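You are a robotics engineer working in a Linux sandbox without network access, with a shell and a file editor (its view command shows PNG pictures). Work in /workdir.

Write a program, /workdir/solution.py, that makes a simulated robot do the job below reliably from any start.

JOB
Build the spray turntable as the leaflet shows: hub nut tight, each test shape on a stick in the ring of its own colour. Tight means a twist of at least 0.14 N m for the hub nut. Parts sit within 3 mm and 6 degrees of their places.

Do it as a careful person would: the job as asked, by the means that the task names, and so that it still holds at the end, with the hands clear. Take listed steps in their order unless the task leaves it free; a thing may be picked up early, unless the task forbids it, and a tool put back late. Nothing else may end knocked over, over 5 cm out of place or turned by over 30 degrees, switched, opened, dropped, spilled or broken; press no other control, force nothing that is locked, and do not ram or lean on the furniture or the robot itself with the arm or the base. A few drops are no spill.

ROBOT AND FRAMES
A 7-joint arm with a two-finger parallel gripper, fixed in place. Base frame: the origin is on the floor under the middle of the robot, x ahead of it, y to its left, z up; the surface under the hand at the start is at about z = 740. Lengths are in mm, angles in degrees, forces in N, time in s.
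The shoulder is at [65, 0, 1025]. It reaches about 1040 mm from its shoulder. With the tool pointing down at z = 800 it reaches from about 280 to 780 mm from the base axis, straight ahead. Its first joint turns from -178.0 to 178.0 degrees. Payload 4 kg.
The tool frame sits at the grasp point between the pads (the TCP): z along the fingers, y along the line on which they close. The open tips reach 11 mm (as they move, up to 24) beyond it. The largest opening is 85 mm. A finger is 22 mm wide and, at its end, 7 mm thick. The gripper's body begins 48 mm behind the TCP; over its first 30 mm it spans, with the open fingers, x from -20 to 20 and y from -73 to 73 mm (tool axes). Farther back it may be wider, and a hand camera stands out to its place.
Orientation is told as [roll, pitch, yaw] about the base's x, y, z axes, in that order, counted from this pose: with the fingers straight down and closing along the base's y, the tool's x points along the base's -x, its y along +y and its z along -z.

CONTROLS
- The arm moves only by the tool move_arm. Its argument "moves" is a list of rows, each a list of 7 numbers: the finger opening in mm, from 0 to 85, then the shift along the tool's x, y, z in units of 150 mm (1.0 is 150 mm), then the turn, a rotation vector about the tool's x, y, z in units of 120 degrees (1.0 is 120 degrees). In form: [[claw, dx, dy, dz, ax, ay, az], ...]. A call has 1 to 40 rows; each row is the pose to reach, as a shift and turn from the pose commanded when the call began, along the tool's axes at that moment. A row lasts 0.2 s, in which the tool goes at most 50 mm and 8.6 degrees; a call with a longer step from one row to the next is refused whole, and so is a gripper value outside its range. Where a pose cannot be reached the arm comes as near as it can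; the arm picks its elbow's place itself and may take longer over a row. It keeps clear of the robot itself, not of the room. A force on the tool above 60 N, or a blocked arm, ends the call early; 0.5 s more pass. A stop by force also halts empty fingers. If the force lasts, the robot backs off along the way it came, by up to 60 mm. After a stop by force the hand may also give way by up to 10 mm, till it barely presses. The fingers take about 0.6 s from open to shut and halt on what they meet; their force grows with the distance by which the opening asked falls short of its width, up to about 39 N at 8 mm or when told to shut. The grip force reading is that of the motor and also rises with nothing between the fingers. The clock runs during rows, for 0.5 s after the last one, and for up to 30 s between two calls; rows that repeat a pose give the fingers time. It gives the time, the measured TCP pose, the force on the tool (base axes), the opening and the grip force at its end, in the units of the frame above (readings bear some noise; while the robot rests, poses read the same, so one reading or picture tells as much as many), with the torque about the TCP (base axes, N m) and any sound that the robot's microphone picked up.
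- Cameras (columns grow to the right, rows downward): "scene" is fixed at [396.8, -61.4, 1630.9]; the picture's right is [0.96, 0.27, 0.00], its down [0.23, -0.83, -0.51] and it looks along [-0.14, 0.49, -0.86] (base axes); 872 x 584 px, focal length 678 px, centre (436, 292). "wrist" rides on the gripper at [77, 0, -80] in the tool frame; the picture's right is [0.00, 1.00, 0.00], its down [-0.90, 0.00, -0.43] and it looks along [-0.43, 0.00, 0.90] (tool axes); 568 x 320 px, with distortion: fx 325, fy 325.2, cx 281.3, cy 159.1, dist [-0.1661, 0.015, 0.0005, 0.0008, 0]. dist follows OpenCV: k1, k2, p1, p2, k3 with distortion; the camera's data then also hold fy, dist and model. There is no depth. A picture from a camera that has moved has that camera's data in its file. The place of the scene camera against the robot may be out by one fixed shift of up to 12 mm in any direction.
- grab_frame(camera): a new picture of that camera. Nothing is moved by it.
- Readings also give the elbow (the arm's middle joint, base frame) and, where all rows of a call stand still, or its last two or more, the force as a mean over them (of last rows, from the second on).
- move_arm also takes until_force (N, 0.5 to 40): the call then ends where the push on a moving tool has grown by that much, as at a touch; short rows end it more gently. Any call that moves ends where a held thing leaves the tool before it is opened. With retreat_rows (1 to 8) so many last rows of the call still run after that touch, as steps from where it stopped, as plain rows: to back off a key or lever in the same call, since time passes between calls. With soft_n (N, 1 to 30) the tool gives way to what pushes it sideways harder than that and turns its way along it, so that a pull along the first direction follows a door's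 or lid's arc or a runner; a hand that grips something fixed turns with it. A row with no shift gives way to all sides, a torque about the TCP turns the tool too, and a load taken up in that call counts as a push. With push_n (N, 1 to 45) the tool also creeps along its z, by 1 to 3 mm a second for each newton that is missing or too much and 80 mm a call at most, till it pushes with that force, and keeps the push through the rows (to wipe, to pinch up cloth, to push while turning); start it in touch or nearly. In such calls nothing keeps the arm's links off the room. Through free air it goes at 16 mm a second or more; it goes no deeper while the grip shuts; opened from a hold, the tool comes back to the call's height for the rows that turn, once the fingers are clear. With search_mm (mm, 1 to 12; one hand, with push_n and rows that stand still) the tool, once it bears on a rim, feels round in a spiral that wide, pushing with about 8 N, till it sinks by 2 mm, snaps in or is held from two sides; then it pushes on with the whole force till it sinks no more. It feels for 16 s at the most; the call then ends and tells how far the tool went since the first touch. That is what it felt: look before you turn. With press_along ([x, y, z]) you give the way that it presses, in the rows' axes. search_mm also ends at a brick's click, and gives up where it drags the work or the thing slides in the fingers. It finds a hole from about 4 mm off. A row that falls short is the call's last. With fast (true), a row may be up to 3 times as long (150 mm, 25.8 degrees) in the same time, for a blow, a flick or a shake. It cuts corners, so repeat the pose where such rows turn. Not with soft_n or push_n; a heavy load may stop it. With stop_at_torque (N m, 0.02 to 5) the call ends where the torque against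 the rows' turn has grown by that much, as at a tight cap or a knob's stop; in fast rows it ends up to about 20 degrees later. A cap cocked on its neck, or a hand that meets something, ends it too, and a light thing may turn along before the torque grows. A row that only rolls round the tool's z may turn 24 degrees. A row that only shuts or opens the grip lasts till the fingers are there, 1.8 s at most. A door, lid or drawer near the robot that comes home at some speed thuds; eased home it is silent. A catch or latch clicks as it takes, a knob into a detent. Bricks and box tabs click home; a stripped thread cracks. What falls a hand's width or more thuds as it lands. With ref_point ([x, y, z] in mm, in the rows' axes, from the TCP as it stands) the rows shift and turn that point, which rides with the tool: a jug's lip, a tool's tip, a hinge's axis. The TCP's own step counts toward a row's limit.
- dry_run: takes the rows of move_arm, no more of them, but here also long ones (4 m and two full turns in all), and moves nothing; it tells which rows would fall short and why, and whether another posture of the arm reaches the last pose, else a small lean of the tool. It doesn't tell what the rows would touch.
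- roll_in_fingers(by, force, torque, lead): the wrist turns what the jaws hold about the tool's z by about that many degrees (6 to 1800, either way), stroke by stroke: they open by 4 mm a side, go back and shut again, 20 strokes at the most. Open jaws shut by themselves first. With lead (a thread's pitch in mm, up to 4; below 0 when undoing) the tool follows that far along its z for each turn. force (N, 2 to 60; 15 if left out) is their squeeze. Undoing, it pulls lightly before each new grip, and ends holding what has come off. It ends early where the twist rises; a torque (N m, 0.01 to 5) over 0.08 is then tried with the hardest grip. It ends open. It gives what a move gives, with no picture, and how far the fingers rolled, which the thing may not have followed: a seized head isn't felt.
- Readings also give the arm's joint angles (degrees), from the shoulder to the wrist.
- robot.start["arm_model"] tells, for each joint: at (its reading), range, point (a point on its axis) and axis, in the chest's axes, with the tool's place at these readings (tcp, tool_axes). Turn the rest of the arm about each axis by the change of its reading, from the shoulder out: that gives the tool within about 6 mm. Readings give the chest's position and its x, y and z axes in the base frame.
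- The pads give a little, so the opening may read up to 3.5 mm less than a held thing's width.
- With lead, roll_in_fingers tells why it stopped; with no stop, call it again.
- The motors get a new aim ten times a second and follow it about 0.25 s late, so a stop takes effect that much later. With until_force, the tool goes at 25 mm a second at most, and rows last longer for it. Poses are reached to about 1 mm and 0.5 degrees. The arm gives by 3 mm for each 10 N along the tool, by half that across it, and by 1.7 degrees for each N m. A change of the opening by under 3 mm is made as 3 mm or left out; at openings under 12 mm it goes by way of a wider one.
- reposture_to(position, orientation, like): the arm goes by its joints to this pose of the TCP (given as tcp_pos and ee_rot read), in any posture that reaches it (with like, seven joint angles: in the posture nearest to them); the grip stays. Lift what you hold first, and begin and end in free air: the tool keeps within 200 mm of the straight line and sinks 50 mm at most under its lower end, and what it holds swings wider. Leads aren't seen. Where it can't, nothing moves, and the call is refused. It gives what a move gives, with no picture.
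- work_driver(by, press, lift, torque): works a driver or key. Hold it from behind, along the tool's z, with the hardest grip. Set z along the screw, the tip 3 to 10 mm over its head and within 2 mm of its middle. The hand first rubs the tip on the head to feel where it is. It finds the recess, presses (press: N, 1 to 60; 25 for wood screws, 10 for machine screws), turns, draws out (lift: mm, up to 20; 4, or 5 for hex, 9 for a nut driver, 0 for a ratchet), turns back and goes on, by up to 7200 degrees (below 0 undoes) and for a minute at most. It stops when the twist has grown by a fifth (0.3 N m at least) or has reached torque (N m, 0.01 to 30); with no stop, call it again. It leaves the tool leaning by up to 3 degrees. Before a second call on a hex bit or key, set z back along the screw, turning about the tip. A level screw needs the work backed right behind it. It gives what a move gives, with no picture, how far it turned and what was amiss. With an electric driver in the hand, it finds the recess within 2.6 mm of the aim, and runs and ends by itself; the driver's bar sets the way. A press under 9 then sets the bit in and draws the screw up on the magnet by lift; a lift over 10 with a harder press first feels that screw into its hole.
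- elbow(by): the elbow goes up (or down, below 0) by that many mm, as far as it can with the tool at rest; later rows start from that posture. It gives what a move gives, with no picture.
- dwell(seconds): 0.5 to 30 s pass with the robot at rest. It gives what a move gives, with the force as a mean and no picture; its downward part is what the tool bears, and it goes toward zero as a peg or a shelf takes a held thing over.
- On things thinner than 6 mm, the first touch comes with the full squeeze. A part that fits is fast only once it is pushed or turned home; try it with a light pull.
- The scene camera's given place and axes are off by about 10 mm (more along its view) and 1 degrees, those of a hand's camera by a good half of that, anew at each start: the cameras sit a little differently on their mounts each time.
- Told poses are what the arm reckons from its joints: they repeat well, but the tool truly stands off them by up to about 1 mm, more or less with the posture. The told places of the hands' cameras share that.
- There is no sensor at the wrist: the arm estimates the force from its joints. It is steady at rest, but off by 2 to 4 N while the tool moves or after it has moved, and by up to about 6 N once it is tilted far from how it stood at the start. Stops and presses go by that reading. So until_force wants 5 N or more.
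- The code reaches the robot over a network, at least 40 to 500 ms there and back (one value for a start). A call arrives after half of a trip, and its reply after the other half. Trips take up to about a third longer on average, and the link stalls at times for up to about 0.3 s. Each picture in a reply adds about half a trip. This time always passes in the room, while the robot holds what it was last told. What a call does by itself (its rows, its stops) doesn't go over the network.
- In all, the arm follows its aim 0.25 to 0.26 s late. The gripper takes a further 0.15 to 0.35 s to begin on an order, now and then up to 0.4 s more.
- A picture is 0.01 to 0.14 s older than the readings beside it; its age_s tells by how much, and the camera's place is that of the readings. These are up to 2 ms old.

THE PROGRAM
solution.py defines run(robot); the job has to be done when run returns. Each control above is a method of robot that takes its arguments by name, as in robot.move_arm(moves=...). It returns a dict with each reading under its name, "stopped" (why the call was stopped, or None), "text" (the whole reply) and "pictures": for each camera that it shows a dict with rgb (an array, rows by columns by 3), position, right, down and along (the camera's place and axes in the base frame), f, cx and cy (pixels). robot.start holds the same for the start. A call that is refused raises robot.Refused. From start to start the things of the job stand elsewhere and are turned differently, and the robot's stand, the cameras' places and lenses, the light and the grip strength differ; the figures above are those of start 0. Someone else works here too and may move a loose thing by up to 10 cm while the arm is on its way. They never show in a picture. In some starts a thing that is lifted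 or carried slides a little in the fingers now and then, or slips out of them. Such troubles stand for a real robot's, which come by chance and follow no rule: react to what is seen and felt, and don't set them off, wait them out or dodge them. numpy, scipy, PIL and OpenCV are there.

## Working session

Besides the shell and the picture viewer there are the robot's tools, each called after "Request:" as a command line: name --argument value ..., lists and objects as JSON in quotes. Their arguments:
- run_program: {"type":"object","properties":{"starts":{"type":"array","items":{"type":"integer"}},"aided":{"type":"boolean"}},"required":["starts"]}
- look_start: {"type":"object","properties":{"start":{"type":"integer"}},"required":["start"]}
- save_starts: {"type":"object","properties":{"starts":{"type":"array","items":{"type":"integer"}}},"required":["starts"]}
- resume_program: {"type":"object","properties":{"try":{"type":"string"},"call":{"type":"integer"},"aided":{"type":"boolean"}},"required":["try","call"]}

Start 0 reads:
t: 0.0
tcp_pos: [8.2, 424.9, 998.1]
ee_rot: [0.1, 0.0, 0.0]
wrist_force: [0.0, 0.0, 0.0]
torque: [0.0, 0.0, 0.0]
width: 85.1
grasp_force: 0.0
joint angles: [94.4, 18.9, -3.2, 92.7, 1.2, 68.4, 82.2]
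elbow: [55.0, 136.0, 1423.0]
chest position: [0.2, -0.1, 1024.8]
chest axes: [[1.0, 0.0, 0.0], [0.0, 1.0, 0.0], [0.0, 0.0, 1.0]]
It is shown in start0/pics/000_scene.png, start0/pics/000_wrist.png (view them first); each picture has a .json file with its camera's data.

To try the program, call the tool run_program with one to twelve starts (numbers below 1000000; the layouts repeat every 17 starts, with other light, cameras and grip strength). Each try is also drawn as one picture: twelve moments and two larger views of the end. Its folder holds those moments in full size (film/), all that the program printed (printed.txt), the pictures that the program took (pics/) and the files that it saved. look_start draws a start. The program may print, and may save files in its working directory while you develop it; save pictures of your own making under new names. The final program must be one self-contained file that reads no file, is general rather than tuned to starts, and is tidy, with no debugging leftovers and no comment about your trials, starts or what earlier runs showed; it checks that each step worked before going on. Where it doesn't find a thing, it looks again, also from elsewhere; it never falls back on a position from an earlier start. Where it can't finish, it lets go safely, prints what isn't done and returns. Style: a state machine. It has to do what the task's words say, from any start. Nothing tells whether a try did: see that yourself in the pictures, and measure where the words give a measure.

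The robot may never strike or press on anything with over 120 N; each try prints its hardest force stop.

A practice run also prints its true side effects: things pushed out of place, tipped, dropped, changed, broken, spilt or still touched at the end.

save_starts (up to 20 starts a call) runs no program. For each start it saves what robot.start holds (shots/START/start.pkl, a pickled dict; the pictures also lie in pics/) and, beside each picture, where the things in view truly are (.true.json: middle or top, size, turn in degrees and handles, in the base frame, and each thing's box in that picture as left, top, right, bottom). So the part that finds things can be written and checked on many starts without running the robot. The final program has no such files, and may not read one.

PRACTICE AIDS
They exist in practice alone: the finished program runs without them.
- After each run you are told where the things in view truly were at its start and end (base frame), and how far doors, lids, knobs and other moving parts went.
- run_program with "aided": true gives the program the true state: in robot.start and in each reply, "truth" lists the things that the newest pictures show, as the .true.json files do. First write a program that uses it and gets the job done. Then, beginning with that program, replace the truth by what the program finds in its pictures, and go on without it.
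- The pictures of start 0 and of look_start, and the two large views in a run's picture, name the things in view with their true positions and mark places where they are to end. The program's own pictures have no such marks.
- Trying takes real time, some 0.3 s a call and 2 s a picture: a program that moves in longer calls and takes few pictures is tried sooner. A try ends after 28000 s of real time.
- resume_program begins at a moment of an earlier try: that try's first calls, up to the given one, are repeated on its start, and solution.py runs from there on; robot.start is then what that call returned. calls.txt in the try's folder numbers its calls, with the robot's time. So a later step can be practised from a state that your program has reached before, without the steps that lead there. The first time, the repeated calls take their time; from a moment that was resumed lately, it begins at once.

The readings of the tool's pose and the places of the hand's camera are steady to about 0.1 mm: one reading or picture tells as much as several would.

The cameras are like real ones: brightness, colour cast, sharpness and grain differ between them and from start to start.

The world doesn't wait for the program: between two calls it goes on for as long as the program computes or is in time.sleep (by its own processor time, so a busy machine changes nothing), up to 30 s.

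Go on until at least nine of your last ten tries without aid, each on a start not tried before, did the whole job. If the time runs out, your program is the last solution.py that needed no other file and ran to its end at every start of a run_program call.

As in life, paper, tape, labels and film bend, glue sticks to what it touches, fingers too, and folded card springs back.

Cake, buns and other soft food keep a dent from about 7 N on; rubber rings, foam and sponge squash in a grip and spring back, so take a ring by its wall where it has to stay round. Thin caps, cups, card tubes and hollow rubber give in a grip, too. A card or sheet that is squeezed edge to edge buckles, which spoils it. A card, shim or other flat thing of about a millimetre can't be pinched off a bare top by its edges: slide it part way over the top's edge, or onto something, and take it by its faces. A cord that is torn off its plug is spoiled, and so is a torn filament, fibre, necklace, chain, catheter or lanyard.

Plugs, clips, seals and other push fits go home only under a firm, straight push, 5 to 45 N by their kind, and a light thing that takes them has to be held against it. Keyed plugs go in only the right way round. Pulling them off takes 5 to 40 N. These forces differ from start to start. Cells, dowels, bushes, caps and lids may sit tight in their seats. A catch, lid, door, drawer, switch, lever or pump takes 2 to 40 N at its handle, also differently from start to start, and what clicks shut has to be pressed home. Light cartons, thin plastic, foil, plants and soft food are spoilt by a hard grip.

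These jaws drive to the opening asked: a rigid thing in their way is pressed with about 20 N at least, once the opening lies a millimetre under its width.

```bash
cd /workdir; ls -laR . | head -50; cat start0/pics/*.json; python3 -c "import cv2, numpy, scipy; print(cv2.__version__, numpy.__version__, scipy.__version__)"; nproc; free -g
```

```text
.:
total 16
drwxr-xr-x  4 agent agent 4096 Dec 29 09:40 .
drwxr-xr-x 22 root  root  4096 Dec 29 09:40 ..
drwxr-xr-x  2 agent agent 4096 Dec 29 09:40 pics
drwxr-xr-x  3 agent agent 4096 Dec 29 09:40 start0

./pics:
total 8
drwxr-xr-x 2 agent agent 4096 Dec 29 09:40 .
drwxr-xr-x 4 agent agent 4096 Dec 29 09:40 ..

./start0:
total 12
drwxr-xr-x 3 agent agent 4096 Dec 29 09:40 .
drwxr-xr-x 4 agent agent 4096 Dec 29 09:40 ..
drwxr-xr-x 2 agent agent 4096 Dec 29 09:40 pics

./start0/pics:
total 1016
drwxr-xr-x 2 agent agent   4096 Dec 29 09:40 .
drwxr-xr-x 3 agent agent   4096 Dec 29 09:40 ..
-rw-r--r-- 1 agent agent    194 Jan  1  1970 000_scene.json
-rw-r--r-- 1 agent agent 788598 Jan  1  1970 000_scene.png
-rw-r--r-- 1 agent agent    269 Jan  1  1970 000_wrist.json
-rw-r--r-- 1 agent agent 230282 Jan  1  1970 000_wrist.png
{"position": [396.8, -61.4, 1630.9], "right": [0.9638, 0.2667, 0.0], "down": [0.229, -0.8274, -0.5129], "along": [-0.1368, 0.4943, -0.8585], "f": 678.5, "cx": 436.0, "cy": 292.0, "age_s": 0.088}{"position": [-68.7, 423.9, 1077.8], "right": [-0.0019, 1.0, 0.0016], "down": [0.9027, 0.001, 0.4304], "along": [0.4304, 0.0023, -0.9027], "f": 325.0, "cx": 281.3, "cy": 159.1, "fy": 325.2, "dist": [-0.1661, 0.015, 0.0005, 0.0008, 0], "model": "radial", "age_s": 0.092}4.12.0 2.3.5 1.16.1
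2
               total        used        free      shared  buff/cache   available
Mem:               3           0           3           0           0           3
Swap:              0           0           0
```

View /workdir/start0/pics/000_scene.png

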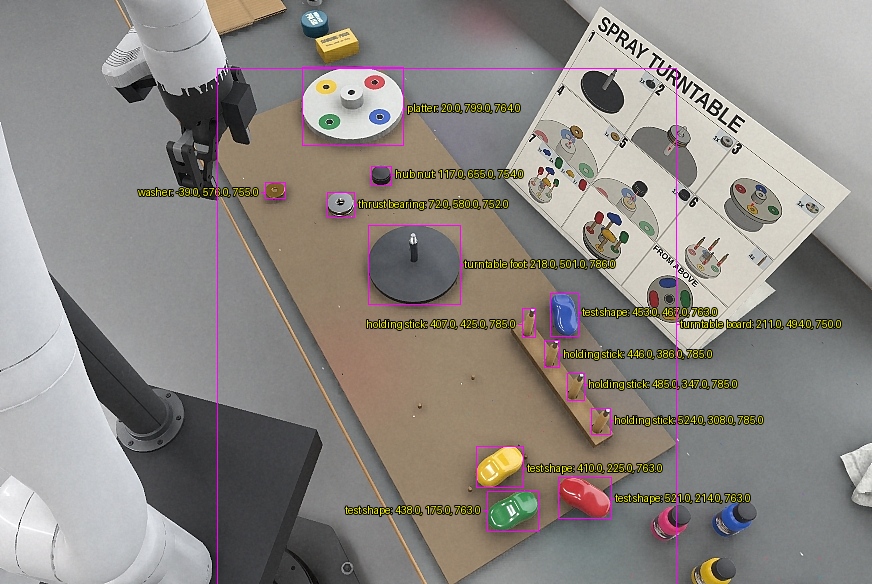

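View /workdir/start0/pics/000_wrist.png

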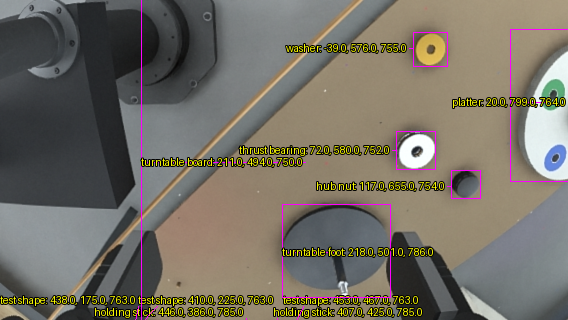

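Request:
save_starts --starts '[0,1,2,3,4,5,6,7,8,9,10,11,12,13,14,15,16]'

```text
shots/0: start.pkl, pics/000_scene.true.json, pics/000_wrist.true.json
shots/1: start.pkl, pics/000_scene.true.json, pics/000_wrist.true.json
shots/2: start.pkl, pics/000_scene.true.json, pics/000_wrist.true.json
shots/3: start.pkl, pics/000_scene.true.json, pics/000_wrist.true.json
shots/4: start.pkl, pics/000_scene.true.json, pics/000_wrist.true.json
shots/5: start.pkl, pics/000_scene.true.json, pics/000_wrist.true.json
shots/6: start.pkl, pics/000_scene.true.json, pics/000_wrist.true.json
shots/7: start.pkl, pics/000_scene.true.json, pics/000_wrist.true.json
shots/8: start.pkl, pics/000_scene.true.json, pics/000_wrist.true.json
shots/9: start.pkl, pics/000_scene.true.json, pics/000_wrist.true.json
shots/10: start.pkl, pics/000_scene.true.json, pics/000_wrist.true.json
shots/11: start.pkl, pics/000_scene.true.json, pics/000_wrist.true.json
shots/12: start.pkl, pics/000_scene.true.json, pics/000_wrist.true.json
shots/13: start.pkl, pics/000_scene.true.json, pics/000_wrist.true.json
shots/14: start.pkl, pics/000_scene.true.json, pics/000_wrist.true.json
shots/15: start.pkl, pics/000_scene.true.json, pics/000_wrist.true.json
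shots/16: start.pkl, pics/000_scene.true.json, pics/000_wrist.true.json
```

Request:
look_start --start 1

```text
t: 0.0
tcp_pos: [360.9, 284.3, 1042.1]
ee_rot: [0.0, -0.1, 0.1]
wrist_force: [0.0, 0.0, 0.0]
torque: [0.0, 0.0, 0.0]
width: 85.3
grasp_force: 0.1
joint angles: [39.1, 15.3, -5.4, 89.4, 1.5, 75.3, 135.4]
elbow: [149.1, 65.1, 1430.8]
chest position: [-0.0, 0.0, 1024.7]
chest axes: [[1.0, 0.0, 0.0], [0.0, 1.0, 0.0], [0.0, 0.0, 1.0]]
pictures: runs/002_start1/pics/000_scene.png, runs/002_start1/pics/000_wrist.png
```

```bash
cd /workdir; ls -R shots/0; cat shots/0/pics/000_scene.true.json; echo; python3 -c "
import pickle
d=pickle.load(open('shots/0/start.pkl','rb'))
for k,v in d.items():
    if k=='pictures':
        for c,p in v.items():
            print(c,{a:(b if a!='rgb' else b.shape) for a,b in p.items()})
    else: print(k,repr(v))
"
```

```text
shots/0:
pics
start.pkl

shots/0/pics:
000_scene.json
000_scene.png
000_scene.true.json
000_wrist.json
000_wrist.png
000_wrist.true.json
{"time_s": 0.0, "things": [{"name": "thrust bearing", "centre": [72.0, 580.0, 752.0], "size": [42.0, 42.0, 12.0], "yaw": 160.0, "tilt": 0, "foot_top_z": [746.0, 758.0], "box": [327, 192, 354, 217]}, {"name": "platter", "centre": [20.0, 799.0, 764.0], "size": [180.0, 180.0, 36.0], "yaw": -157.0, "tilt": 0, "foot_top_z": [746.0, 782.0], "box": [302, 67, 403, 145]}, {"name": "washer", "centre": [-39.0, 576.0, 755.0], "size": [32.0, 32.0, 3.0], "yaw": -45.0, "tilt": 0, "foot_top_z": [754.0, 757.0], "box": [265, 182, 285, 198]}, {"name": "holding stick", "centre": [407.0, 425.0, 785.0], "size": [12.0, 12.0, 79.0], "yaw": -45.0, "tilt": 0, "foot_top_z": [746.0, 825.0], "box": [522, 308, 535, 337]}, {"name": "test shape", "centre": [521.0, 214.0, 763.0], "size": [68.0, 34.0, 34.0],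 "yaw": -15.0, "tilt": 0, "foot_top_z": [746.0, 780.0], "box": [558, 477, 611, 518]}, {"name": "holding stick", "centre": [446.0, 386.0, 785.0], "size": [12.0, 12.0, 79.0], "yaw": -45.0, "tilt": 0, "foot_top_z": [746.0, 825.0], "box": [544, 340, 559, 367]}, {"name": "test shape", "centre": [410.0, 225.0, 763.0], "size": [68.0, 34.0, 34.0], "yaw": 50.0, "tilt": 0, "foot_top_z": [746.0, 780.0], "box": [476, 446, 523, 487]}, {"name": "holding stick", "centre": [485.0, 347.0, 785.0], "size": [12.0, 12.0, 79.0], "yaw": -45.0, "tilt": 0, "foot_top_z": [746.0, 825.0], "box": [567, 373, 584, 400]}, {"name": "test shape", "centre": [438.0, 175.0, 763.0], "size": [68.0, 34.0, 34.0], "yaw": -139.0, "tilt": 0, "foot_top_z": [746.0, 780.0], "box": [487, 491, 538, 531]}, {"name": "holding stick", "centre": [524.0, 308.0, 785.0], "size": [12.0, 12.0, 79.0], "yaw": -45.0, "tilt": 0, "foot_top_z": [746.0, 825.0], "box": [591, 408, 610, 434]}, {"name": "test shape", "centre": [453.0, 467.0, 763.0], "size": [68.0, 34.0, 34.0], "yaw": -67.0, "tilt": 0, "foot_top_z": [746.0, 780.0], "box": [550, 293, 578, 336]}, {"name": "hub nut", "centre": [117.0, 655.0, 754.0], "size": [32.0, 32.0, 17.0], "yaw": -51.0, "tilt": 0, "foot_top_z": [746.0, 763.0], "box": [371, 166, 391, 185]}, {"name": "turntable foot", "centre": [218.0, 501.0, 786.0], "size": [140.0, 140.0, 80.0], "yaw": -45.0, "tilt": 0, "foot_top_z": [746.0, 826.0], "box": [368, 225, 460, 304]}, {"name": "turntable board", "centre": [211.0, 494.0, 750.0], "size": [840.0, 350.0, 20.0], "yaw": -45.0, "tilt": 0, "foot_top_z": [740.0, 760.0], "box": [217, 68, 676, 584]}]}
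stopped None
text 't: 0.0\ntcp_pos: [8.2, 424.9, 998.1]\nee_rot: [0.1, 0.0, 0.0]\nwrist_force: [0.0, 0.0, 0.0]\ntorque: [0.0, 0.0, 0.0]\nwidth: 85.1\ngrasp_force: 0.0\njoint angles: [94.4, 18.9, -3.2, 92.7, 1.2, 68.4, 82.2]\nelbow: [55.0, 136.0, 1423.0]\nchest position: [0.2, -0.1, 1024.8]\nchest axes: [[1.0, 0.0, 0.0], [0.0, 1.0, 0.0], [0.0, 0.0, 1.0]]'
t 0.0
tcp_pos [8.2, 424.9, 998.1]
ee_rot [0.1, 0.0, 0.0]
wrist_force [0.0, 0.0, 0.0]
torque [0.0, 0.0, 0.0]
width 85.1
grasp_force 0.0
joint angles [94.4, 18.9, -3.2, 92.7, 1.2, 68.4, 82.2]
elbow [55.0, 136.0, 1423.0]
chest position [0.2, -0.1, 1024.8]
chest axes [[1.0, 0.0, 0.0], [0.0, 1.0, 0.0], [0.0, 0.0, 1.0]]
scene {'position': array([ 396.8,  -61.4, 1630.9]), 'right': array([0.9638, 0.2667, 0.    ]), 'down': array([ 0.229 , -0.8274, -0.5129]), 'along': array([-0.1368,  0.4943, -0.8585]), 'f': 678.5, 'cx': 436.0, 'cy': 292.0, 'age_s': 0.088, 'rgb': (584, 872, 3)}
wrist {'position': array([ -68.7,  423.9, 1077.8]), 'right': array([-0.0019,  1.    ,  0.0016]), 'down': array([0.9027, 0.001 , 0.4304]), 'along': array([ 0.4304,  0.0023, -0.9027]), 'f': 325.0, 'cx': 281.3, 'cy': 159.1, 'fy': 325.2, 'dist': array([-0.1661,  0.015 ,  0.0005,  0.0008,  0.    ]), 'model': 'radial', 'age_s': 0.092, 'rgb': (320, 568, 3)}
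arm_model {'at': [94.38, 18.89, -3.24, 92.71, 1.15, 68.38, 82.15], 'range': [[-175.0, 175.0], [-126.0, 126.0], [-175.0, 175.0], [2.0, 145.0], [-175.0, 175.0], [-117.0, 117.0], [-175.0, 175.0]], 'point': [[60.0, 0.0, -128.4], [65.4, 0.4, 0.0], [66.5, 68.8, 199.1], [55.0, 135.9, 398.2], [22.2, 327.1, 321.7], [8.5, 424.6, 282.8], [8.4, 424.8, 115.3]], 'axis': [[0.0, 0.0, 1.0], [-0.9971, -0.0764, 0.0], [0.0247, -0.3228, -0.9462], [-0.9914, -0.1296, 0.0183], [0.1272, -0.9213, 0.3676], [-0.9906, -0.1369, -0.0005], [-0.0003, -0.001, 1.0]], 'slides': [False, False, False, False, False, False, False], 'tcp': [8.4, 424.9, -26.7], 'tool_axes': [[-1.0, -0.0004, -0.0003], [-0.0004, 1.0, 0.001], [0.0003, 0.001, -1.0]]}
```

View /workdir/runs/002_start1/pics/000_scene.png

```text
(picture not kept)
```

View /workdir/runs/002_start1/pics/000_wrist.png

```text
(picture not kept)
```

```bash
cd /workdir; cat > lst.py <<'E'
import json,pickle,sys
for s in (map(int,sys.argv[1:]) if len(sys.argv)>1 else range(17)):
    d=pickle.load(open(f'shots/{s}/start.pkl','rb'))
    print('== start',s,d['tcp_pos'],d['ee_rot'],'scene',d['pictures']['scene']['position'],d['pictures']['scene']['f'], d['pictures']['scene']['rgb'].shape, 'wrist f',d['pictures']['wrist']['f'], d['chest position'])
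    th=json.load(open(f'shots/{s}/pics/000_scene.true.json'))['things']
    for t in sorted(th,key=lambda t:t['name']):
        print('   ',t['name'],t['centre'],t['size'],t['yaw'],t['tilt'],t['foot_top_z'],{k:v for k,v in t.items() if k not in('name','centre','size','yaw','tilt','foot_top_z','box')} or '')
E
python3 lst.py
```

```text
== start 0 [8.2, 424.9, 998.1] [0.1, 0.0, 0.0] scene [ 396.8  -61.4 1630.9] 678.5 (584, 872, 3) wrist f 325.0 [0.2, -0.1, 1024.8]
    holding stick [407.0, 425.0, 785.0] [12.0, 12.0, 79.0] -45.0 0 [746.0, 825.0] 
    holding stick [446.0, 386.0, 785.0] [12.0, 12.0, 79.0] -45.0 0 [746.0, 825.0] 
    holding stick [485.0, 347.0, 785.0] [12.0, 12.0, 79.0] -45.0 0 [746.0, 825.0] 
    holding stick [524.0, 308.0, 785.0] [12.0, 12.0, 79.0] -45.0 0 [746.0, 825.0] 
    hub nut [117.0, 655.0, 754.0] [32.0, 32.0, 17.0] -51.0 0 [746.0, 763.0] 
    platter [20.0, 799.0, 764.0] [180.0, 180.0, 36.0] -157.0 0 [746.0, 782.0] 
    test shape [521.0, 214.0, 763.0] [68.0, 34.0, 34.0] -15.0 0 [746.0, 780.0] 
    test shape [410.0, 225.0, 763.0] [68.0, 34.0, 34.0] 50.0 0 [746.0, 780.0] 
    test shape [438.0, 175.0, 763.0] [68.0, 34.0, 34.0] -139.0 0 [746.0, 780.0] 
    test shape [453.0, 467.0, 763.0] [68.0, 34.0, 34.0] -67.0 0 [746.0, 780.0] 
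    thrust bearing [72.0, 580.0, 752.0] [42.0, 42.0, 12.0] 160.0 0 [746.0, 758.0] 
    turntable board [211.0, 494.0, 750.0] [840.0, 350.0, 20.0] -45.0 0 [740.0, 760.0] 
    turntable foot [218.0, 501.0, 786.0] [140.0, 140.0, 80.0] -45.0 0 [746.0, 826.0] 
    washer [-39.0, 576.0, 755.0] [32.0, 32.0, 3.0] -45.0 0 [754.0, 757.0] 
== start 1 [360.9, 284.3, 1042.1] [0.0, -0.1, 0.1] scene [-558.4  612.5 1522.1] 718.5 (584, 872, 3) wrist f 325.0 [-0.0, 0.0, 1024.7]
    fixative [628.0, 303.0, 777.0] [30.0, 29.0, 74.0] -45.0 0 [740.0, 814.0] 
    folded white t-shirt [610.0, 31.0, 771.0] [189.0, 229.0, 21.0] -44.0 0 [761.0, 782.0] 
    holding stick [336.0, 495.0, 785.0] [12.0, 12.0, 79.0] -45.0 0 [746.0, 825.0] 
    holding stick [375.0, 456.0, 785.0] [12.0, 12.0, 79.0] -45.0 0 [746.0, 825.0] 
    holding stick [414.0, 418.0, 785.0] [12.0, 12.0, 79.0] -45.0 0 [746.0, 825.0] 
    holding stick [453.0, 379.0, 785.0] [12.0, 12.0, 79.0] -45.0 0 [746.0, 825.0] 
    hub nut [-28.0, 584.0, 754.0] [32.0, 32.0, 17.0] -151.0 0 [746.0, 763.0] 
    ink [554.0, 278.0, 777.0] [30.0, 29.0, 74.0] -45.0 0 [740.0, 814.0] 
    platter [4.0, 763.0, 764.0] [180.0, 180.0, 36.0] -35.0 0 [746.0, 782.0] 
    test shape [404.0, 583.0, 757.0] [68.0, 34.0, 34.0] -31.0 53 [732.0, 781.0] 
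    test shape [493.0, 297.0, 759.0] [68.0, 34.0, 34.0] 165.0 26 [727.0, 791.0] 
    test shape [298.0, 389.0, 763.0] [68.0, 34.0, 34.0] 136.0 0 [746.0, 780.0] 
    test shape [186.0, 416.0, 763.0] [68.0, 34.0, 34.0] -109.0 0 [746.0, 780.0] 
    thinner [607.0, 232.0, 777.0] [30.0, 29.0, 74.0] -45.0 0 [740.0, 814.0] 
    thrust bearing [2.0, 483.0, 752.0] [42.0, 42.0, 12.0] 165.0 0 [746.0, 758.0] 
    washer [-110.0, 647.0, 755.0] [32.0, 32.0, 3.0] -45.0 0 [754.0, 757.0] 
== start 2 [282.7, 359.3, 1023.1] [0.0, 0.0, 0.0] scene [ 330.2 -189.8 1661. ] 599.8 (584, 872, 3) wrist f 325.0 [0.0, 0.0, 1024.8]
    holding stick [688.0, 113.0, 785.0] [12.0, 12.0, 79.0] -90.0 0 [746.0, 825.0] 
    holding stick [688.0, 58.0, 785.0] [12.0, 12.0, 79.0] -90.0 0 [746.0, 825.0] 
    holding stick [688.0, 3.0, 785.0] [12.0, 12.0, 79.0] -90.0 0 [746.0, 825.0] 
    holding stick [688.0, -52.0, 785.0] [12.0, 12.0, 79.0] -90.0 0 [746.0, 825.0] 
    hub nut [419.0, 311.0, 754.0] [32.0, 32.0, 17.0] -109.0 23 [738.0, 770.0] 
    platter [702.0, 638.0, 764.0] [180.0, 180.0, 36.0] -164.0 0 [746.0, 782.0] 
    test shape [773.0, 32.0, 763.0] [68.0, 34.0, 34.0] 60.0 0 [746.0, 780.0] 
    test shape [540.0, 11.0, 763.0] [68.0, 34.0, 34.0] 115.0 0 [746.0, 780.0] 
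    test shape [490.0, -91.0, 763.0] [68.0, 34.0, 34.0] -46.0 0 [746.0, 780.0] 
    test shape [632.0, -119.0, 763.0] [68.0, 34.0, 34.0] -11.0 0 [746.0, 780.0] 
    thrust bearing [491.0, 676.0, 752.0] [42.0, 42.0, 12.0] -160.0 0 [746.0, 758.0] 
    turntable board [598.0, 300.0, 750.0] [840.0, 350.0, 20.0] -90.0 0 [740.0, 760.0] 
    turntable foot [608.0, 300.0, 786.0] [140.0, 140.0, 80.0] -90.0 0 [746.0, 826.0] 
    washer [480.0, 535.0, 755.0] [32.0, 32.0, 3.0] -90.0 0 [754.0, 757.0] 
== start 3 [414.2, 103.5, 1095.0] [0.0, 0.0, 0.0] scene [-651.   663.3 1654.3] 802.3 (584, 872, 3) wrist f 325.0 [0.0, -0.1, 1024.7]
    holding stick [513.0, 460.0, 785.0] [12.0, 12.0, 79.0] -45.0 0 [746.0, 825.0] 
    holding stick [552.0, 421.0, 785.0] [12.0, 12.0, 79.0] -45.0 0 [746.0, 825.0] 
    holding stick [591.0, 382.0, 785.0] [12.0, 12.0, 79.0] -45.0 0 [746.0, 825.0] 
    holding stick [630.0, 343.0, 785.0] [12.0, 12.0, 79.0] -45.0 0 [746.0, 825.0] 
    hub nut [60.0, 774.0, 754.0] [32.0, 32.0, 17.0] -84.0 0 [746.0, 763.0] 
    platter [225.0, 690.0, 764.0] [180.0, 180.0, 36.0] -137.0 0 [746.0, 782.0] 
    test shape [427.0, 305.0, 763.0] [68.0, 34.0, 34.0] -121.0 0 [746.0, 780.0] 
    test shape [590.0, 195.0, 757.0] [68.0, 34.0, 34.0] -16.0 0 [740.0, 774.0] 
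    test shape [612.0, 457.0, 763.0] [68.0, 34.0, 34.0] -57.0 0 [746.0, 780.0] 
    test shape [334.0, 359.0, 763.0] [68.0, 34.0, 34.0] -117.0 0 [746.0, 780.0] 
    thrust bearing [177.0, 499.0, 752.0] [42.0, 42.0, 12.0] -136.0 0 [746.0, 758.0] 
    washer [67.0, 612.0, 755.0] [32.0, 32.0, 3.0] -45.0 0 [754.0, 757.0] 
== start 4 [434.9, 148.7, 1077.8] [0.0, 0.0, 0.0] scene [ 299.6 1014.2 1518.5] 564.7 (584, 872, 3) wrist f 325.0 [-0.0, 0.0, 1024.7]
    holding stick [688.0, 163.0, 785.0] [12.0, 12.0, 79.0] -90.0 0 [746.0, 825.0] 
    holding stick [688.0, 108.0, 785.0] [12.0, 12.0, 79.0] -90.0 0 [746.0, 825.0] 
    holding stick [688.0, 53.0, 785.0] [12.0, 12.0, 79.0] -90.0 0 [746.0, 825.0] 
    holding stick [688.0, -2.0, 785.0] [12.0, 12.0, 79.0] -90.0 0 [746.0, 825.0] 
    hub nut [552.0, 485.0, 754.0] [32.0, 32.0, 17.0] -110.0 0 [746.0, 763.0] 
    platter [665.0, 723.0, 764.0] [180.0, 180.0, 36.0] 88.0 0 [746.0, 782.0] 
    test shape [627.0, -23.0, 763.0] [68.0, 34.0, 34.0] 38.0 0 [746.0, 780.0] 
    test shape [588.0, 81.0, 763.0] [68.0, 34.0, 34.0] -174.0 0 [746.0, 780.0] 
    test shape [629.0, 174.0, 763.0] [68.0, 34.0, 34.0] -64.0 0 [746.0, 780.0] 
    test shape [766.0, 78.0, 763.0] [68.0, 34.0, 34.0] 26.0 0 [746.0, 780.0] 
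    thrust bearing [470.0, 644.0, 752.0] [42.0, 42.0, 12.0] 109.0 0 [746.0, 758.0] 
    turntable board [598.0, 350.0, 750.0] [840.0, 350.0, 20.0] -90.0 0 [740.0, 760.0] 
    turntable foot [608.0, 350.0, 786.0] [140.0, 140.0, 80.0] -90.0 0 [746.0, 826.0] 
    washer [480.0, 585.0, 755.0] [32.0, 32.0, 3.0] -90.0 0 [754.0, 757.0] 
== start 5 [400.0, 355.1, 989.9] [0.1, -0.1, 0.0] scene [-515.2  750.2 1377.5] 572.3 (584, 872, 3) wrist f 325.0 [0.1, 0.1, 1024.7]
    fixative [734.0, 267.0, 777.0] [30.0, 29.0, 74.0] -45.0 0 [740.0, 814.0] 
    holding stick [442.0, 460.0, 785.0] [12.0, 12.0, 79.0] -45.0 0 [746.0, 825.0] 
    holding stick [481.0, 421.0, 785.0] [12.0, 12.0, 79.0] -45.0 0 [746.0, 825.0] 
    holding stick [520.0, 382.0, 785.0] [12.0, 12.0, 79.0] -45.0 0 [746.0, 825.0] 
    holding stick [559.0, 343.0, 785.0] [12.0, 12.0, 79.0] -45.0 0 [746.0, 825.0] 
    hub nut [-148.0, 694.0, 754.0] [32.0, 32.0, 17.0] 156.0 0 [746.0, 763.0] 
    ink [660.0, 243.0, 777.0] [30.0, 29.0, 74.0] -45.0 0 [740.0, 814.0] 
    platter [39.0, 776.0, 764.0] [180.0, 180.0, 36.0] 137.0 0 [746.0, 782.0] 
    test shape [513.0, 178.0, 757.0] [68.0, 34.0, 34.0] 127.0 0 [740.0, 774.0] 
    test shape [476.0, 332.0, 763.0] [68.0, 34.0, 34.0] -13.0 0 [746.0, 780.0] 
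    test shape [286.0, 404.0, 763.0] [68.0, 34.0, 34.0] -123.0 0 [746.0, 780.0] 
    test shape [361.0, 343.0, 763.0] [68.0, 34.0, 34.0] 101.0 0 [746.0, 780.0] 
    thrust bearing [121.0, 579.0, 752.0] [42.0, 42.0, 12.0] 0.0 0 [746.0, 758.0] 
    turntable board [246.0, 529.0, 750.0] [840.0, 350.0, 20.0] -45.0 0 [740.0, 760.0] 
    turntable foot [253.0, 536.0, 786.0] [140.0, 140.0, 80.0] -45.0 0 [746.0, 826.0] 
    washer [-4.0, 612.0, 755.0] [32.0, 32.0, 3.0] -45.0 0 [754.0, 757.0] 
== start 6 [273.1, 369.8, 987.8] [0.0, 0.0, 0.0] scene [-235.   686.2 1695.1] 609.6 (584, 872, 3) wrist f 325.0 [-0.0, 0.0, 1024.7]
    holding stick [548.0, 495.0, 785.0] [12.0, 12.0, 79.0] -45.0 0 [746.0, 825.0] 
    holding stick [587.0, 456.0, 785.0] [12.0, 12.0, 79.0] -45.0 0 [746.0, 825.0] 
    holding stick [626.0, 418.0, 785.0] [12.0, 12.0, 79.0] -45.0 0 [746.0, 825.0] 
    holding stick [665.0, 379.0, 785.0] [12.0, 12.0, 79.0] -45.0 0 [746.0, 825.0] 
    hub nut [177.0, 657.0, 754.0] [32.0, 32.0, 17.0] 5.0 0 [746.0, 763.0] 
    platter [193.0, 876.0, 764.0] [180.0, 180.0, 36.0] 58.0 0 [746.0, 782.0] 
    test shape [614.0, 245.0, 763.0] [68.0, 34.0, 34.0] 87.0 0 [746.0, 780.0] 
    test shape [595.0, 369.0, 763.0] [68.0, 34.0, 34.0] 18.0 0 [746.0, 780.0] 
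    test shape [773.0, 345.0, 757.0] [68.0, 34.0, 34.0] -149.0 53 [732.0, 781.0] 
    test shape [492.0, 485.0, 763.0] [68.0, 34.0, 34.0] 133.0 0 [746.0, 780.0] 
    thrust bearing [218.0, 524.0, 752.0] [42.0, 42.0, 12.0] -57.0 0 [746.0, 758.0] 
    turntable board [352.0, 564.0, 750.0] [840.0, 350.0, 20.0] -45.0 0 [740.0, 760.0] 
    turntable foot [359.0, 571.0, 786.0] [140.0, 140.0, 80.0] -45.0 0 [746.0, 826.0] 
    washer [103.0, 647.0, 755.0] [32.0, 32.0, 3.0] -45.0 0 [754.0, 757.0] 
== start 7 [365.9, 278.5, 1000.3] [0.0, 0.0, 0.0] scene [-830.   783.8 2118.8] 802.3 (584, 872, 3) wrist f 325.0 [0.1, 0.0, 1024.9]
    holding stick [478.0, 495.0, 785.0] [12.0, 12.0, 79.0] -45.0 0 [746.0, 825.0] 
    holding stick [517.0, 456.0, 785.0] [12.0, 12.0, 79.0] -45.0 0 [746.0, 825.0] 
    holding stick [555.0, 418.0, 785.0] [12.0, 12.0, 79.0] -45.0 0 [746.0, 825.0] 
    holding stick [594.0, 379.0, 785.0] [12.0, 12.0, 79.0] -45.0 0 [746.0, 825.0] 
    hub nut [-42.0, 656.0, 754.0] [32.0, 32.0, 17.0] -166.0 0 [746.0, 763.0] 
    ink [695.0, 278.0, 777.0] [30.0, 29.0, 74.0] -45.0 0 [740.0, 814.0] 
    platter [89.0, 829.0, 764.0] [180.0, 180.0, 36.0] 50.0 0 [746.0, 782.0] 
    test shape [544.0, 337.0, 763.0] [68.0, 34.0, 34.0] -137.0 0 [746.0, 780.0] 
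    test shape [444.0, 372.0, 763.0] [68.0, 34.0, 34.0] 127.0 0 [746.0, 780.0] 
    test shape [354.0, 470.0, 763.0] [68.0, 34.0, 34.0] 50.0 0 [746.0, 780.0] 
    test shape [477.0, 219.0, 763.0] [68.0, 34.0, 34.0] -62.0 0 [746.0, 780.0] 
    thinner [748.0, 232.0, 777.0] [30.0, 29.0, 74.0] -45.0 0 [740.0, 814.0] 
    thrust bearing [155.0, 504.0, 752.0] [42.0, 42.0, 12.0] 150.0 0 [746.0, 758.0] 
    turntable board [281.0, 564.0, 750.0] [840.0, 350.0, 20.0] -45.0 0 [740.0, 760.0] 
    turntable foot [289.0, 571.0, 786.0] [140.0, 140.0, 80.0] -45.0 0 [746.0, 826.0] 
    washer [32.0, 647.0, 755.0] [32.0, 32.0, 3.0] -45.0 0 [754.0, 757.0] 
== start 8 [370.8, 307.2, 1052.7] [0.1, 0.0, 0.0] scene [-396.1  664.7 1693.3] 590.1 (584, 872, 3) wrist f 325.0 [0.0, -0.0, 1024.9]
    fixative [628.0, 303.0, 777.0] [30.0, 29.0, 74.0] -45.0 0 [740.0, 814.0] 
    holding stick [336.0, 495.0, 785.0] [12.0, 12.0, 79.0] -45.0 0 [746.0, 825.0] 
    holding stick [375.0, 456.0, 785.0] [12.0, 12.0, 79.0] -45.0 0 [746.0, 825.0] 
    holding stick [414.0, 418.0, 785.0] [12.0, 12.0, 79.0] -45.0 0 [746.0, 825.0] 
    holding stick [453.0, 379.0, 785.0] [12.0, 12.0, 79.0] -45.0 0 [746.0, 825.0] 
    hub nut [-132.0, 575.0, 752.0] [32.0, 32.0, 17.0] -33.0 15 [739.0, 765.0] 
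    ink [554.0, 278.0, 777.0] [30.0, 29.0, 74.0] -45.0 0 [740.0, 814.0] 
    platter [-11.0, 790.0, 764.0] [180.0, 180.0, 36.0] -20.0 0 [746.0, 782.0] 
    test shape [296.0, 363.0, 763.0] [68.0, 34.0, 34.0] 142.0 0 [746.0, 780.0] 
    test shape [402.0, 345.0, 763.0] [68.0, 34.0, 34.0] 59.0 0 [746.0, 780.0] 
    test shape [553.0, 382.0, 763.0] [68.0, 34.0, 34.0] -73.0 0 [746.0, 780.0] 
    test shape [451.0, 255.0, 757.0] [68.0, 34.0, 34.0] 167.0 0 [740.0, 774.0] 
    thinner [607.0, 232.0, 777.0] [30.0, 29.0, 74.0] -45.0 0 [740.0, 814.0] 
    thrust bearing [37.0, 518.0, 752.0] [42.0, 42.0, 12.0] 144.0 0 [746.0, 758.0] 
    washer [-110.0, 647.0, 755.0] [32.0, 32.0, 3.0] -45.0 0 [754.0, 757.0] 
== start 9 [430.8, 160.2, 1089.6] [0.0, 0.0, 0.0] scene [-627.4  822.4 1717.5] 766.3 (584, 872, 3) wrist f 325.0 [-0.1, -0.2, 1024.8]
    holding stick [478.0, 425.0, 785.0] [12.0, 12.0, 79.0] -45.0 0 [746.0, 825.0] 
    holding stick [517.0, 386.0, 785.0] [12.0, 12.0, 79.0] -45.0 0 [746.0, 825.0] 
    holding stick [555.0, 347.0, 785.0] [12.0, 12.0, 79.0] -45.0 0 [746.0, 825.0] 
    holding stick [594.0, 308.0, 785.0] [12.0, 12.0, 79.0] -45.0 0 [746.0, 825.0] 
    hub nut [-100.0, 640.0, 754.0] [32.0, 32.0, 17.0] 158.0 0 [746.0, 763.0] 
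    ink [695.0, 207.0, 777.0] [30.0, 29.0, 74.0] -45.0 0 [740.0, 814.0] 
    platter [144.0, 712.0, 764.0] [180.0, 180.0, 36.0] 138.0 0 [746.0, 782.0] 
    test shape [634.0, 364.0, 763.0] [68.0, 34.0, 34.0] -52.0 0 [746.0, 780.0] 
    test shape [453.0, 489.0, 763.0] [68.0, 34.0, 34.0] 29.0 0 [746.0, 780.0] 
    test shape [402.0, 389.0, 763.0] [68.0, 34.0, 34.0] -28.0 0 [746.0, 780.0] 
    test shape [580.0, 110.0, 754.0] [68.0, 34.0, 34.0] -169.0 155 [723.0, 785.0] 
    thinner [748.0, 161.0, 777.0] [30.0, 29.0, 74.0] -45.0 0 [740.0, 814.0] 
    thrust bearing [255.0, 366.0, 752.0] [42.0, 42.0, 12.0] 149.0 0 [746.0, 758.0] 
    washer [32.0, 576.0, 755.0] [32.0, 32.0, 3.0] -45.0 0 [754.0, 757.0] 
== start 10 [166.7, 462.8, 1019.7] [0.0, 0.0, 0.0] scene [ 496.7 -232.8 1360.7] 802.3 (584, 872, 3) wrist f 325.0 [-0.0, 0.0, 1025.0]
    holding stick [513.0, 460.0, 785.0] [12.0, 12.0, 79.0] -45.0 0 [746.0, 825.0] 
    holding stick [552.0, 421.0, 785.0] [12.0, 12.0, 79.0] -45.0 0 [746.0, 825.0] 
    holding stick [591.0, 382.0, 785.0] [12.0, 12.0, 79.0] -45.0 0 [746.0, 825.0] 
    holding stick [630.0, 343.0, 785.0] [12.0, 12.0, 79.0] -45.0 0 [746.0, 825.0] 
    hub nut [16.0, 590.0, 754.0] [32.0, 32.0, 17.0] 10.0 0 [746.0, 763.0] 
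    platter [111.0, 795.0, 764.0] [180.0, 180.0, 36.0] 162.0 0 [746.0, 782.0] 
    test shape [690.0, 372.0, 763.0] [68.0, 34.0, 34.0] -81.0 0 [746.0, 780.0] 
    test shape [640.0, 446.0, 763.0] [68.0, 34.0, 34.0] 69.0 0 [746.0, 780.0] 
    test shape [498.0, 277.0, 763.0] [68.0, 34.0, 34.0] -106.0 0 [746.0, 780.0] 
    test shape [531.0, 549.0, 763.0] [68.0, 34.0, 34.0] -56.0 0 [746.0, 780.0] 
    thrust bearing [265.0, 631.0, 752.0] [42.0, 42.0, 12.0] 32.0 0 [746.0, 758.0] 
    turntable board [317.0, 529.0, 750.0] [840.0, 350.0, 20.0] -45.0 0 [740.0, 760.0] 
    turntable foot [324.0, 536.0, 786.0] [140.0, 140.0, 80.0] -45.0 0 [746.0, 826.0] 
    washer [67.0, 612.0, 755.0] [32.0, 32.0, 3.0] -45.0 0 [754.0, 757.0] 
== start 11 [478.5, 257.3, 1018.0] [0.0, 0.0, 0.0] scene [ -77.4  864.  1925. ] 797.8 (584, 872, 3) wrist f 325.0 [0.0, 0.0, 1024.7]
    holding stick [588.0, 163.0, 785.0] [12.0, 12.0, 79.0] -90.0 0 [746.0, 825.0] 
    holding stick [588.0, 108.0, 785.0] [12.0, 12.0, 79.0] -90.0 0 [746.0, 825.0] 
    holding stick [588.0, 53.0, 785.0] [12.0, 12.0, 79.0] -90.0 0 [746.0, 825.0] 
    holding stick [588.0, -2.0, 785.0] [12.0, 12.0, 79.0] -90.0 0 [746.0, 825.0] 
    hub nut [364.0, 715.0, 754.0] [32.0, 32.0, 17.0] 98.0 0 [746.0, 763.0] 
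    platter [535.0, 539.0, 764.0] [180.0, 180.0, 36.0] -97.0 0 [746.0, 782.0] 
    test shape [650.0, 199.0, 763.0] [68.0, 34.0, 34.0] 33.0 0 [746.0, 780.0] 
    test shape [401.0, 219.0, 763.0] [68.0, 34.0, 34.0] 88.0 0 [746.0, 780.0] 
    test shape [473.0, -67.0, 763.0] [68.0, 34.0, 34.0] 67.0 0 [746.0, 780.0] 
    test shape [424.0, 65.0, 763.0] [68.0, 34.0, 34.0] -75.0 0 [746.0, 780.0] 
    thrust bearing [319.0, 439.0, 751.0] [42.0, 42.0, 12.0] 2.0 15 [740.0, 763.0] 
    turntable board [498.0, 350.0, 750.0] [840.0, 350.0, 20.0] -90.0 0 [740.0, 760.0] 
    turntable foot [508.0, 350.0, 786.0] [140.0, 140.0, 80.0] -90.0 0 [746.0, 826.0] 
    turntable leaflet [810.0, 310.0, 873.0] [420.0, 193.0, 265.0] -90.0 0 [740.0, 1005.0] 
    washer [380.0, 585.0, 755.0] [32.0, 32.0, 3.0] -90.0 0 [754.0, 757.0] 
== start 12 [401.2, 142.3, 1013.4] [0.1, 0.0, 0.0] scene [  43.2 -381.7 1389.6] 778.6 (584, 872, 3) wrist f 325.0 [-0.1, -0.0, 1024.7]
    holding stick [688.0, 113.0, 785.0] [12.0, 12.0, 79.0] -90.0 0 [746.0, 825.0] 
    holding stick [688.0, 58.0, 785.0] [12.0, 12.0, 79.0] -90.0 0 [746.0, 825.0] 
    holding stick [688.0, 3.0, 785.0] [12.0, 12.0, 79.0] -90.0 0 [746.0, 825.0] 
    holding stick [688.0, -52.0, 785.0] [12.0, 12.0, 79.0] -90.0 0 [746.0, 825.0] 
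    hub nut [488.0, 372.0, 754.0] [32.0, 32.0, 17.0] 91.0 0 [746.0, 763.0] 
    platter [641.0, 539.0, 764.0] [180.0, 180.0, 36.0] 21.0 0 [746.0, 782.0] 
    test shape [542.0, -129.0, 757.0] [68.0, 34.0, 34.0] -118.0 0 [740.0, 774.0] 
    test shape [714.0, 176.0, 763.0] [68.0, 34.0, 34.0] -29.0 0 [746.0, 780.0] 
    test shape [576.0, 111.0, 763.0] [68.0, 34.0, 34.0] 14.0 0 [746.0, 780.0] 
    test shape [525.0, 37.0, 763.0] [68.0, 34.0, 34.0] 138.0 0 [746.0, 780.0] 
    thrust bearing [451.0, 692.0, 752.0] [42.0, 42.0, 12.0] -6.0 0 [746.0, 758.0] 
    turntable board [598.0, 300.0, 750.0] [840.0, 350.0, 20.0] -90.0 0 [740.0, 760.0] 
    turntable foot [608.0, 300.0, 786.0] [140.0, 140.0, 80.0] -90.0 0 [746.0, 826.0] 
    washer [480.0, 535.0, 755.0] [32.0, 32.0, 3.0] -90.0 0 [754.0, 757.0] 
== start 13 [277.8, 366.7, 1055.8] [0.1, 0.0, -0.1] scene [-245.6  806.2 1551.8] 587.2 (584, 872, 3) wrist f 325.0 [-0.1, 0.1, 1024.7]
    holding stick [513.0, 460.0, 785.0] [12.0, 12.0, 79.0] -45.0 0 [746.0, 825.0] 
    holding stick [552.0, 421.0, 785.0] [12.0, 12.0, 79.0] -45.0 0 [746.0, 825.0] 
    holding stick [591.0, 382.0, 785.0] [12.0, 12.0, 79.0] -45.0 0 [746.0, 825.0] 
    holding stick [630.0, 343.0, 785.0] [12.0, 12.0, 79.0] -45.0 0 [746.0, 825.0] 
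    hub nut [233.0, 478.0, 754.0] [32.0, 32.0, 17.0] 130.0 0 [746.0, 763.0] 
    platter [182.0, 731.0, 764.0] [180.0, 180.0, 36.0] -154.0 0 [746.0, 782.0] 
    test shape [650.0, 416.0, 763.0] [68.0, 34.0, 34.0] -50.0 0 [746.0, 780.0] 
    test shape [564.0, 508.0, 763.0] [68.0, 34.0, 34.0] 17.0 0 [746.0, 780.0] 
    test shape [442.0, 262.0, 763.0] [68.0, 34.0, 34.0] -140.0 0 [746.0, 780.0] 
    test shape [701.0, 345.0, 763.0] [68.0, 34.0, 34.0] -47.0 0 [746.0, 780.0] 
    thrust bearing [305.0, 349.0, 752.0] [42.0, 42.0, 12.0] -22.0 0 [746.0, 758.0] 
    turntable board [317.0, 529.0, 750.0] [840.0, 350.0, 20.0] -45.0 0 [740.0, 760.0] 
    turntable foot [324.0, 536.0, 786.0] [140.0, 140.0, 80.0] -45.0 0 [746.0, 826.0] 
    washer [67.0, 612.0, 755.0] [32.0, 32.0, 3.0] -45.0 0 [754.0, 757.0] 
== start 14 [490.4, 233.9, 999.6] [0.0, 0.0, 0.0] scene [-332.3  415.9 1600.7] 571.2 (584, 872, 3) wrist f 325.0 [-0.1, 0.1, 1024.8]
    fixative [734.0, 267.0, 777.0] [30.0, 29.0, 74.0] -45.0 0 [740.0, 814.0] 
    folded white t-shirt [716.0, -5.0, 771.0] [189.0, 229.0, 21.0] -44.0 0 [761.0, 782.0] 
    holding stick [442.0, 460.0, 785.0] [12.0, 12.0, 79.0] -45.0 0 [746.0, 825.0] 
    holding stick [481.0, 421.0, 785.0] [12.0, 12.0, 79.0] -45.0 0 [746.0, 825.0] 
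    holding stick [520.0, 382.0, 785.0] [12.0, 12.0, 79.0] -45.0 0 [746.0, 825.0] 
    holding stick [559.0, 343.0, 785.0] [12.0, 12.0, 79.0] -45.0 0 [746.0, 825.0] 
    hub nut [-97.0, 655.0, 754.0] [32.0, 32.0, 17.0] -45.0 0 [746.0, 763.0] 
    ink [660.0, 243.0, 777.0] [30.0, 29.0, 74.0] -45.0 0 [740.0, 814.0] 
    platter [110.0, 712.0, 764.0] [180.0, 180.0, 36.0] -43.0 0 [746.0, 782.0] 
    test shape [427.0, 530.0, 763.0] [68.0, 34.0, 34.0] 12.0 0 [746.0, 780.0] 
    test shape [449.0, 199.0, 763.0] [68.0, 34.0, 34.0] -112.0 0 [746.0, 780.0] 
    test shape [594.0, 246.0, 757.0] [68.0, 34.0, 34.0] -154.0 53 [732.0, 781.0] 
    test shape [583.0, 458.0, 757.0] [68.0, 34.0, 34.0] 82.0 0 [740.0, 774.0] 
    thinner [713.0, 197.0, 777.0] [30.0, 29.0, 74.0] -45.0 0 [740.0, 814.0] 
    thrust bearing [114.0, 513.0, 752.0] [42.0, 42.0, 12.0] -165.0 0 [746.0, 758.0] 
    washer [-4.0, 612.0, 755.0] [32.0, 32.0, 3.0] -45.0 0 [754.0, 757.0] 
== start 15 [394.4, 283.8, 987.7] [0.0, 0.0, 0.0] scene [-422.2  963.7 1360.9] 626.7 (584, 872, 3) wrist f 325.0 [0.1, 0.0, 1024.8]
    holding stick [442.0, 460.0, 785.0] [12.0, 12.0, 79.0] -45.0 0 [746.0, 825.0] 
    holding stick [481.0, 421.0, 785.0] [12.0, 12.0, 79.0] -45.0 0 [746.0, 825.0] 
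    holding stick [520.0, 382.0, 785.0] [12.0, 12.0, 79.0] -45.0 0 [746.0, 825.0] 
    holding stick [559.0, 343.0, 785.0] [12.0, 12.0, 79.0] -45.0 0 [746.0, 825.0] 
    hub nut [-5.0, 750.0, 754.0] [32.0, 32.0, 17.0] -14.0 0 [746.0, 763.0] 
    ink [660.0, 243.0, 777.0] [30.0, 29.0, 74.0] -45.0 0 [740.0, 814.0] 
    platter [94.0, 844.0, 764.0] [180.0, 180.0, 36.0] -137.0 0 [746.0, 782.0] 
    test shape [329.0, 400.0, 763.0] [68.0, 34.0, 34.0] 56.0 0 [746.0, 780.0] 
    test shape [567.0, 263.0, 763.0] [68.0, 34.0, 34.0] -122.0 0 [746.0, 780.0] 
    test shape [588.0, 424.0, 763.0] [68.0, 34.0, 34.0] 157.0 0 [746.0, 780.0] 
    test shape [400.0, 258.0, 763.0] [68.0, 34.0, 34.0] -87.0 0 [746.0, 780.0] 
    thinner [713.0, 197.0, 777.0] [30.0, 29.0, 74.0] -45.0 0 [740.0, 814.0] 
    thrust bearing [136.0, 392.0, 752.0] [42.0, 42.0, 12.0] -31.0 0 [746.0, 758.0] 
    turntable board [246.0, 529.0, 750.0] [840.0, 350.0, 20.0] -45.0 0 [740.0, 760.0] 
    turntable foot [253.0, 536.0, 786.0] [140.0, 140.0, 80.0] -45.0 0 [746.0, 826.0] 
    washer [-4.0, 612.0, 755.0] [32.0, 32.0, 3.0] -45.0 0 [754.0, 757.0] 
== start 16 [-45.0, 373.6, 1086.4] [0.0, 0.0, 0.0] scene [ 322.9 -268.5 1419.3] 720.9 (584, 872, 3) wrist f 325.0 [0.0, 0.1, 1024.8]
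    holding stick [372.0, 460.0, 785.0] [12.0, 12.0, 79.0] -45.0 0 [746.0, 825.0] 
    holding stick [410.0, 421.0, 785.0] [12.0, 12.0, 79.0] -45.0 0 [746.0, 825.0] 
    holding stick [449.0, 382.0, 785.0] [12.0, 12.0, 79.0] -45.0 0 [746.0, 825.0] 
    holding stick [488.0, 343.0, 785.0] [12.0, 12.0, 79.0] -45.0 0 [746.0, 825.0] 
    hub nut [68.0, 465.0, 754.0] [32.0, 32.0, 17.0] 124.0 0 [746.0, 763.0] 
    platter [-28.0, 791.0, 764.0] [180.0, 180.0, 36.0] -62.0 0 [746.0, 782.0] 
    test shape [404.0, 168.0, 763.0] [68.0, 34.0, 34.0] 114.0 0 [746.0, 780.0] 
    test shape [281.0, 431.0, 763.0] [68.0, 34.0, 34.0] -168.0 0 [746.0, 780.0] 
    test shape [480.0, 442.0, 763.0] [68.0, 34.0, 34.0] 155.0 0 [746.0, 780.0] 
    test shape [515.0, 254.0, 757.0] [68.0, 34.0, 34.0] 98.0 0 [740.0, 774.0] 
    thrust bearing [190.0, 349.0, 752.0] [42.0, 42.0, 12.0] -77.0 0 [746.0, 758.0] 
    turntable board [175.0, 529.0, 750.0] [840.0, 350.0, 20.0] -45.0 0 [740.0, 760.0] 
    turntable foot [182.0, 536.0, 786.0] [140.0, 140.0, 80.0] -45.0 0 [746.0, 826.0] 
    washer [-74.0, 612.0, 755.0] [32.0, 32.0, 3.0] -45.0 0 [754.0, 757.0] 
```

```bash
cd /workdir; mkdir -p v; python3 -c "
import cv2,numpy as np
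ims=[cv2.imread(f'shots/{s}/pics/000_scene.png') for s in range(17)]
print([i.shape for i in ims])
for k in range(0,17,4):
    g=ims[k:k+4]
    while len(g)<4:g.append(np.zeros_like(ims[0]))
    cv2.imwrite(f'v/m{k//4}.png',np.vstack([np.hstack(g[:2]),np.hstack(g[2:])]))
"
```

```text
[(584, 872, 3), (584, 872, 3), (584, 872, 3), (584, 872, 3), (584, 872, 3), (584, 872, 3), (584, 872, 3), (584, 872, 3), (584, 872, 3), (584, 872, 3), (584, 872, 3), (584, 872, 3), (584, 872, 3), (584, 872, 3), (584, 872, 3), (584, 872, 3), (584, 872, 3)]
```

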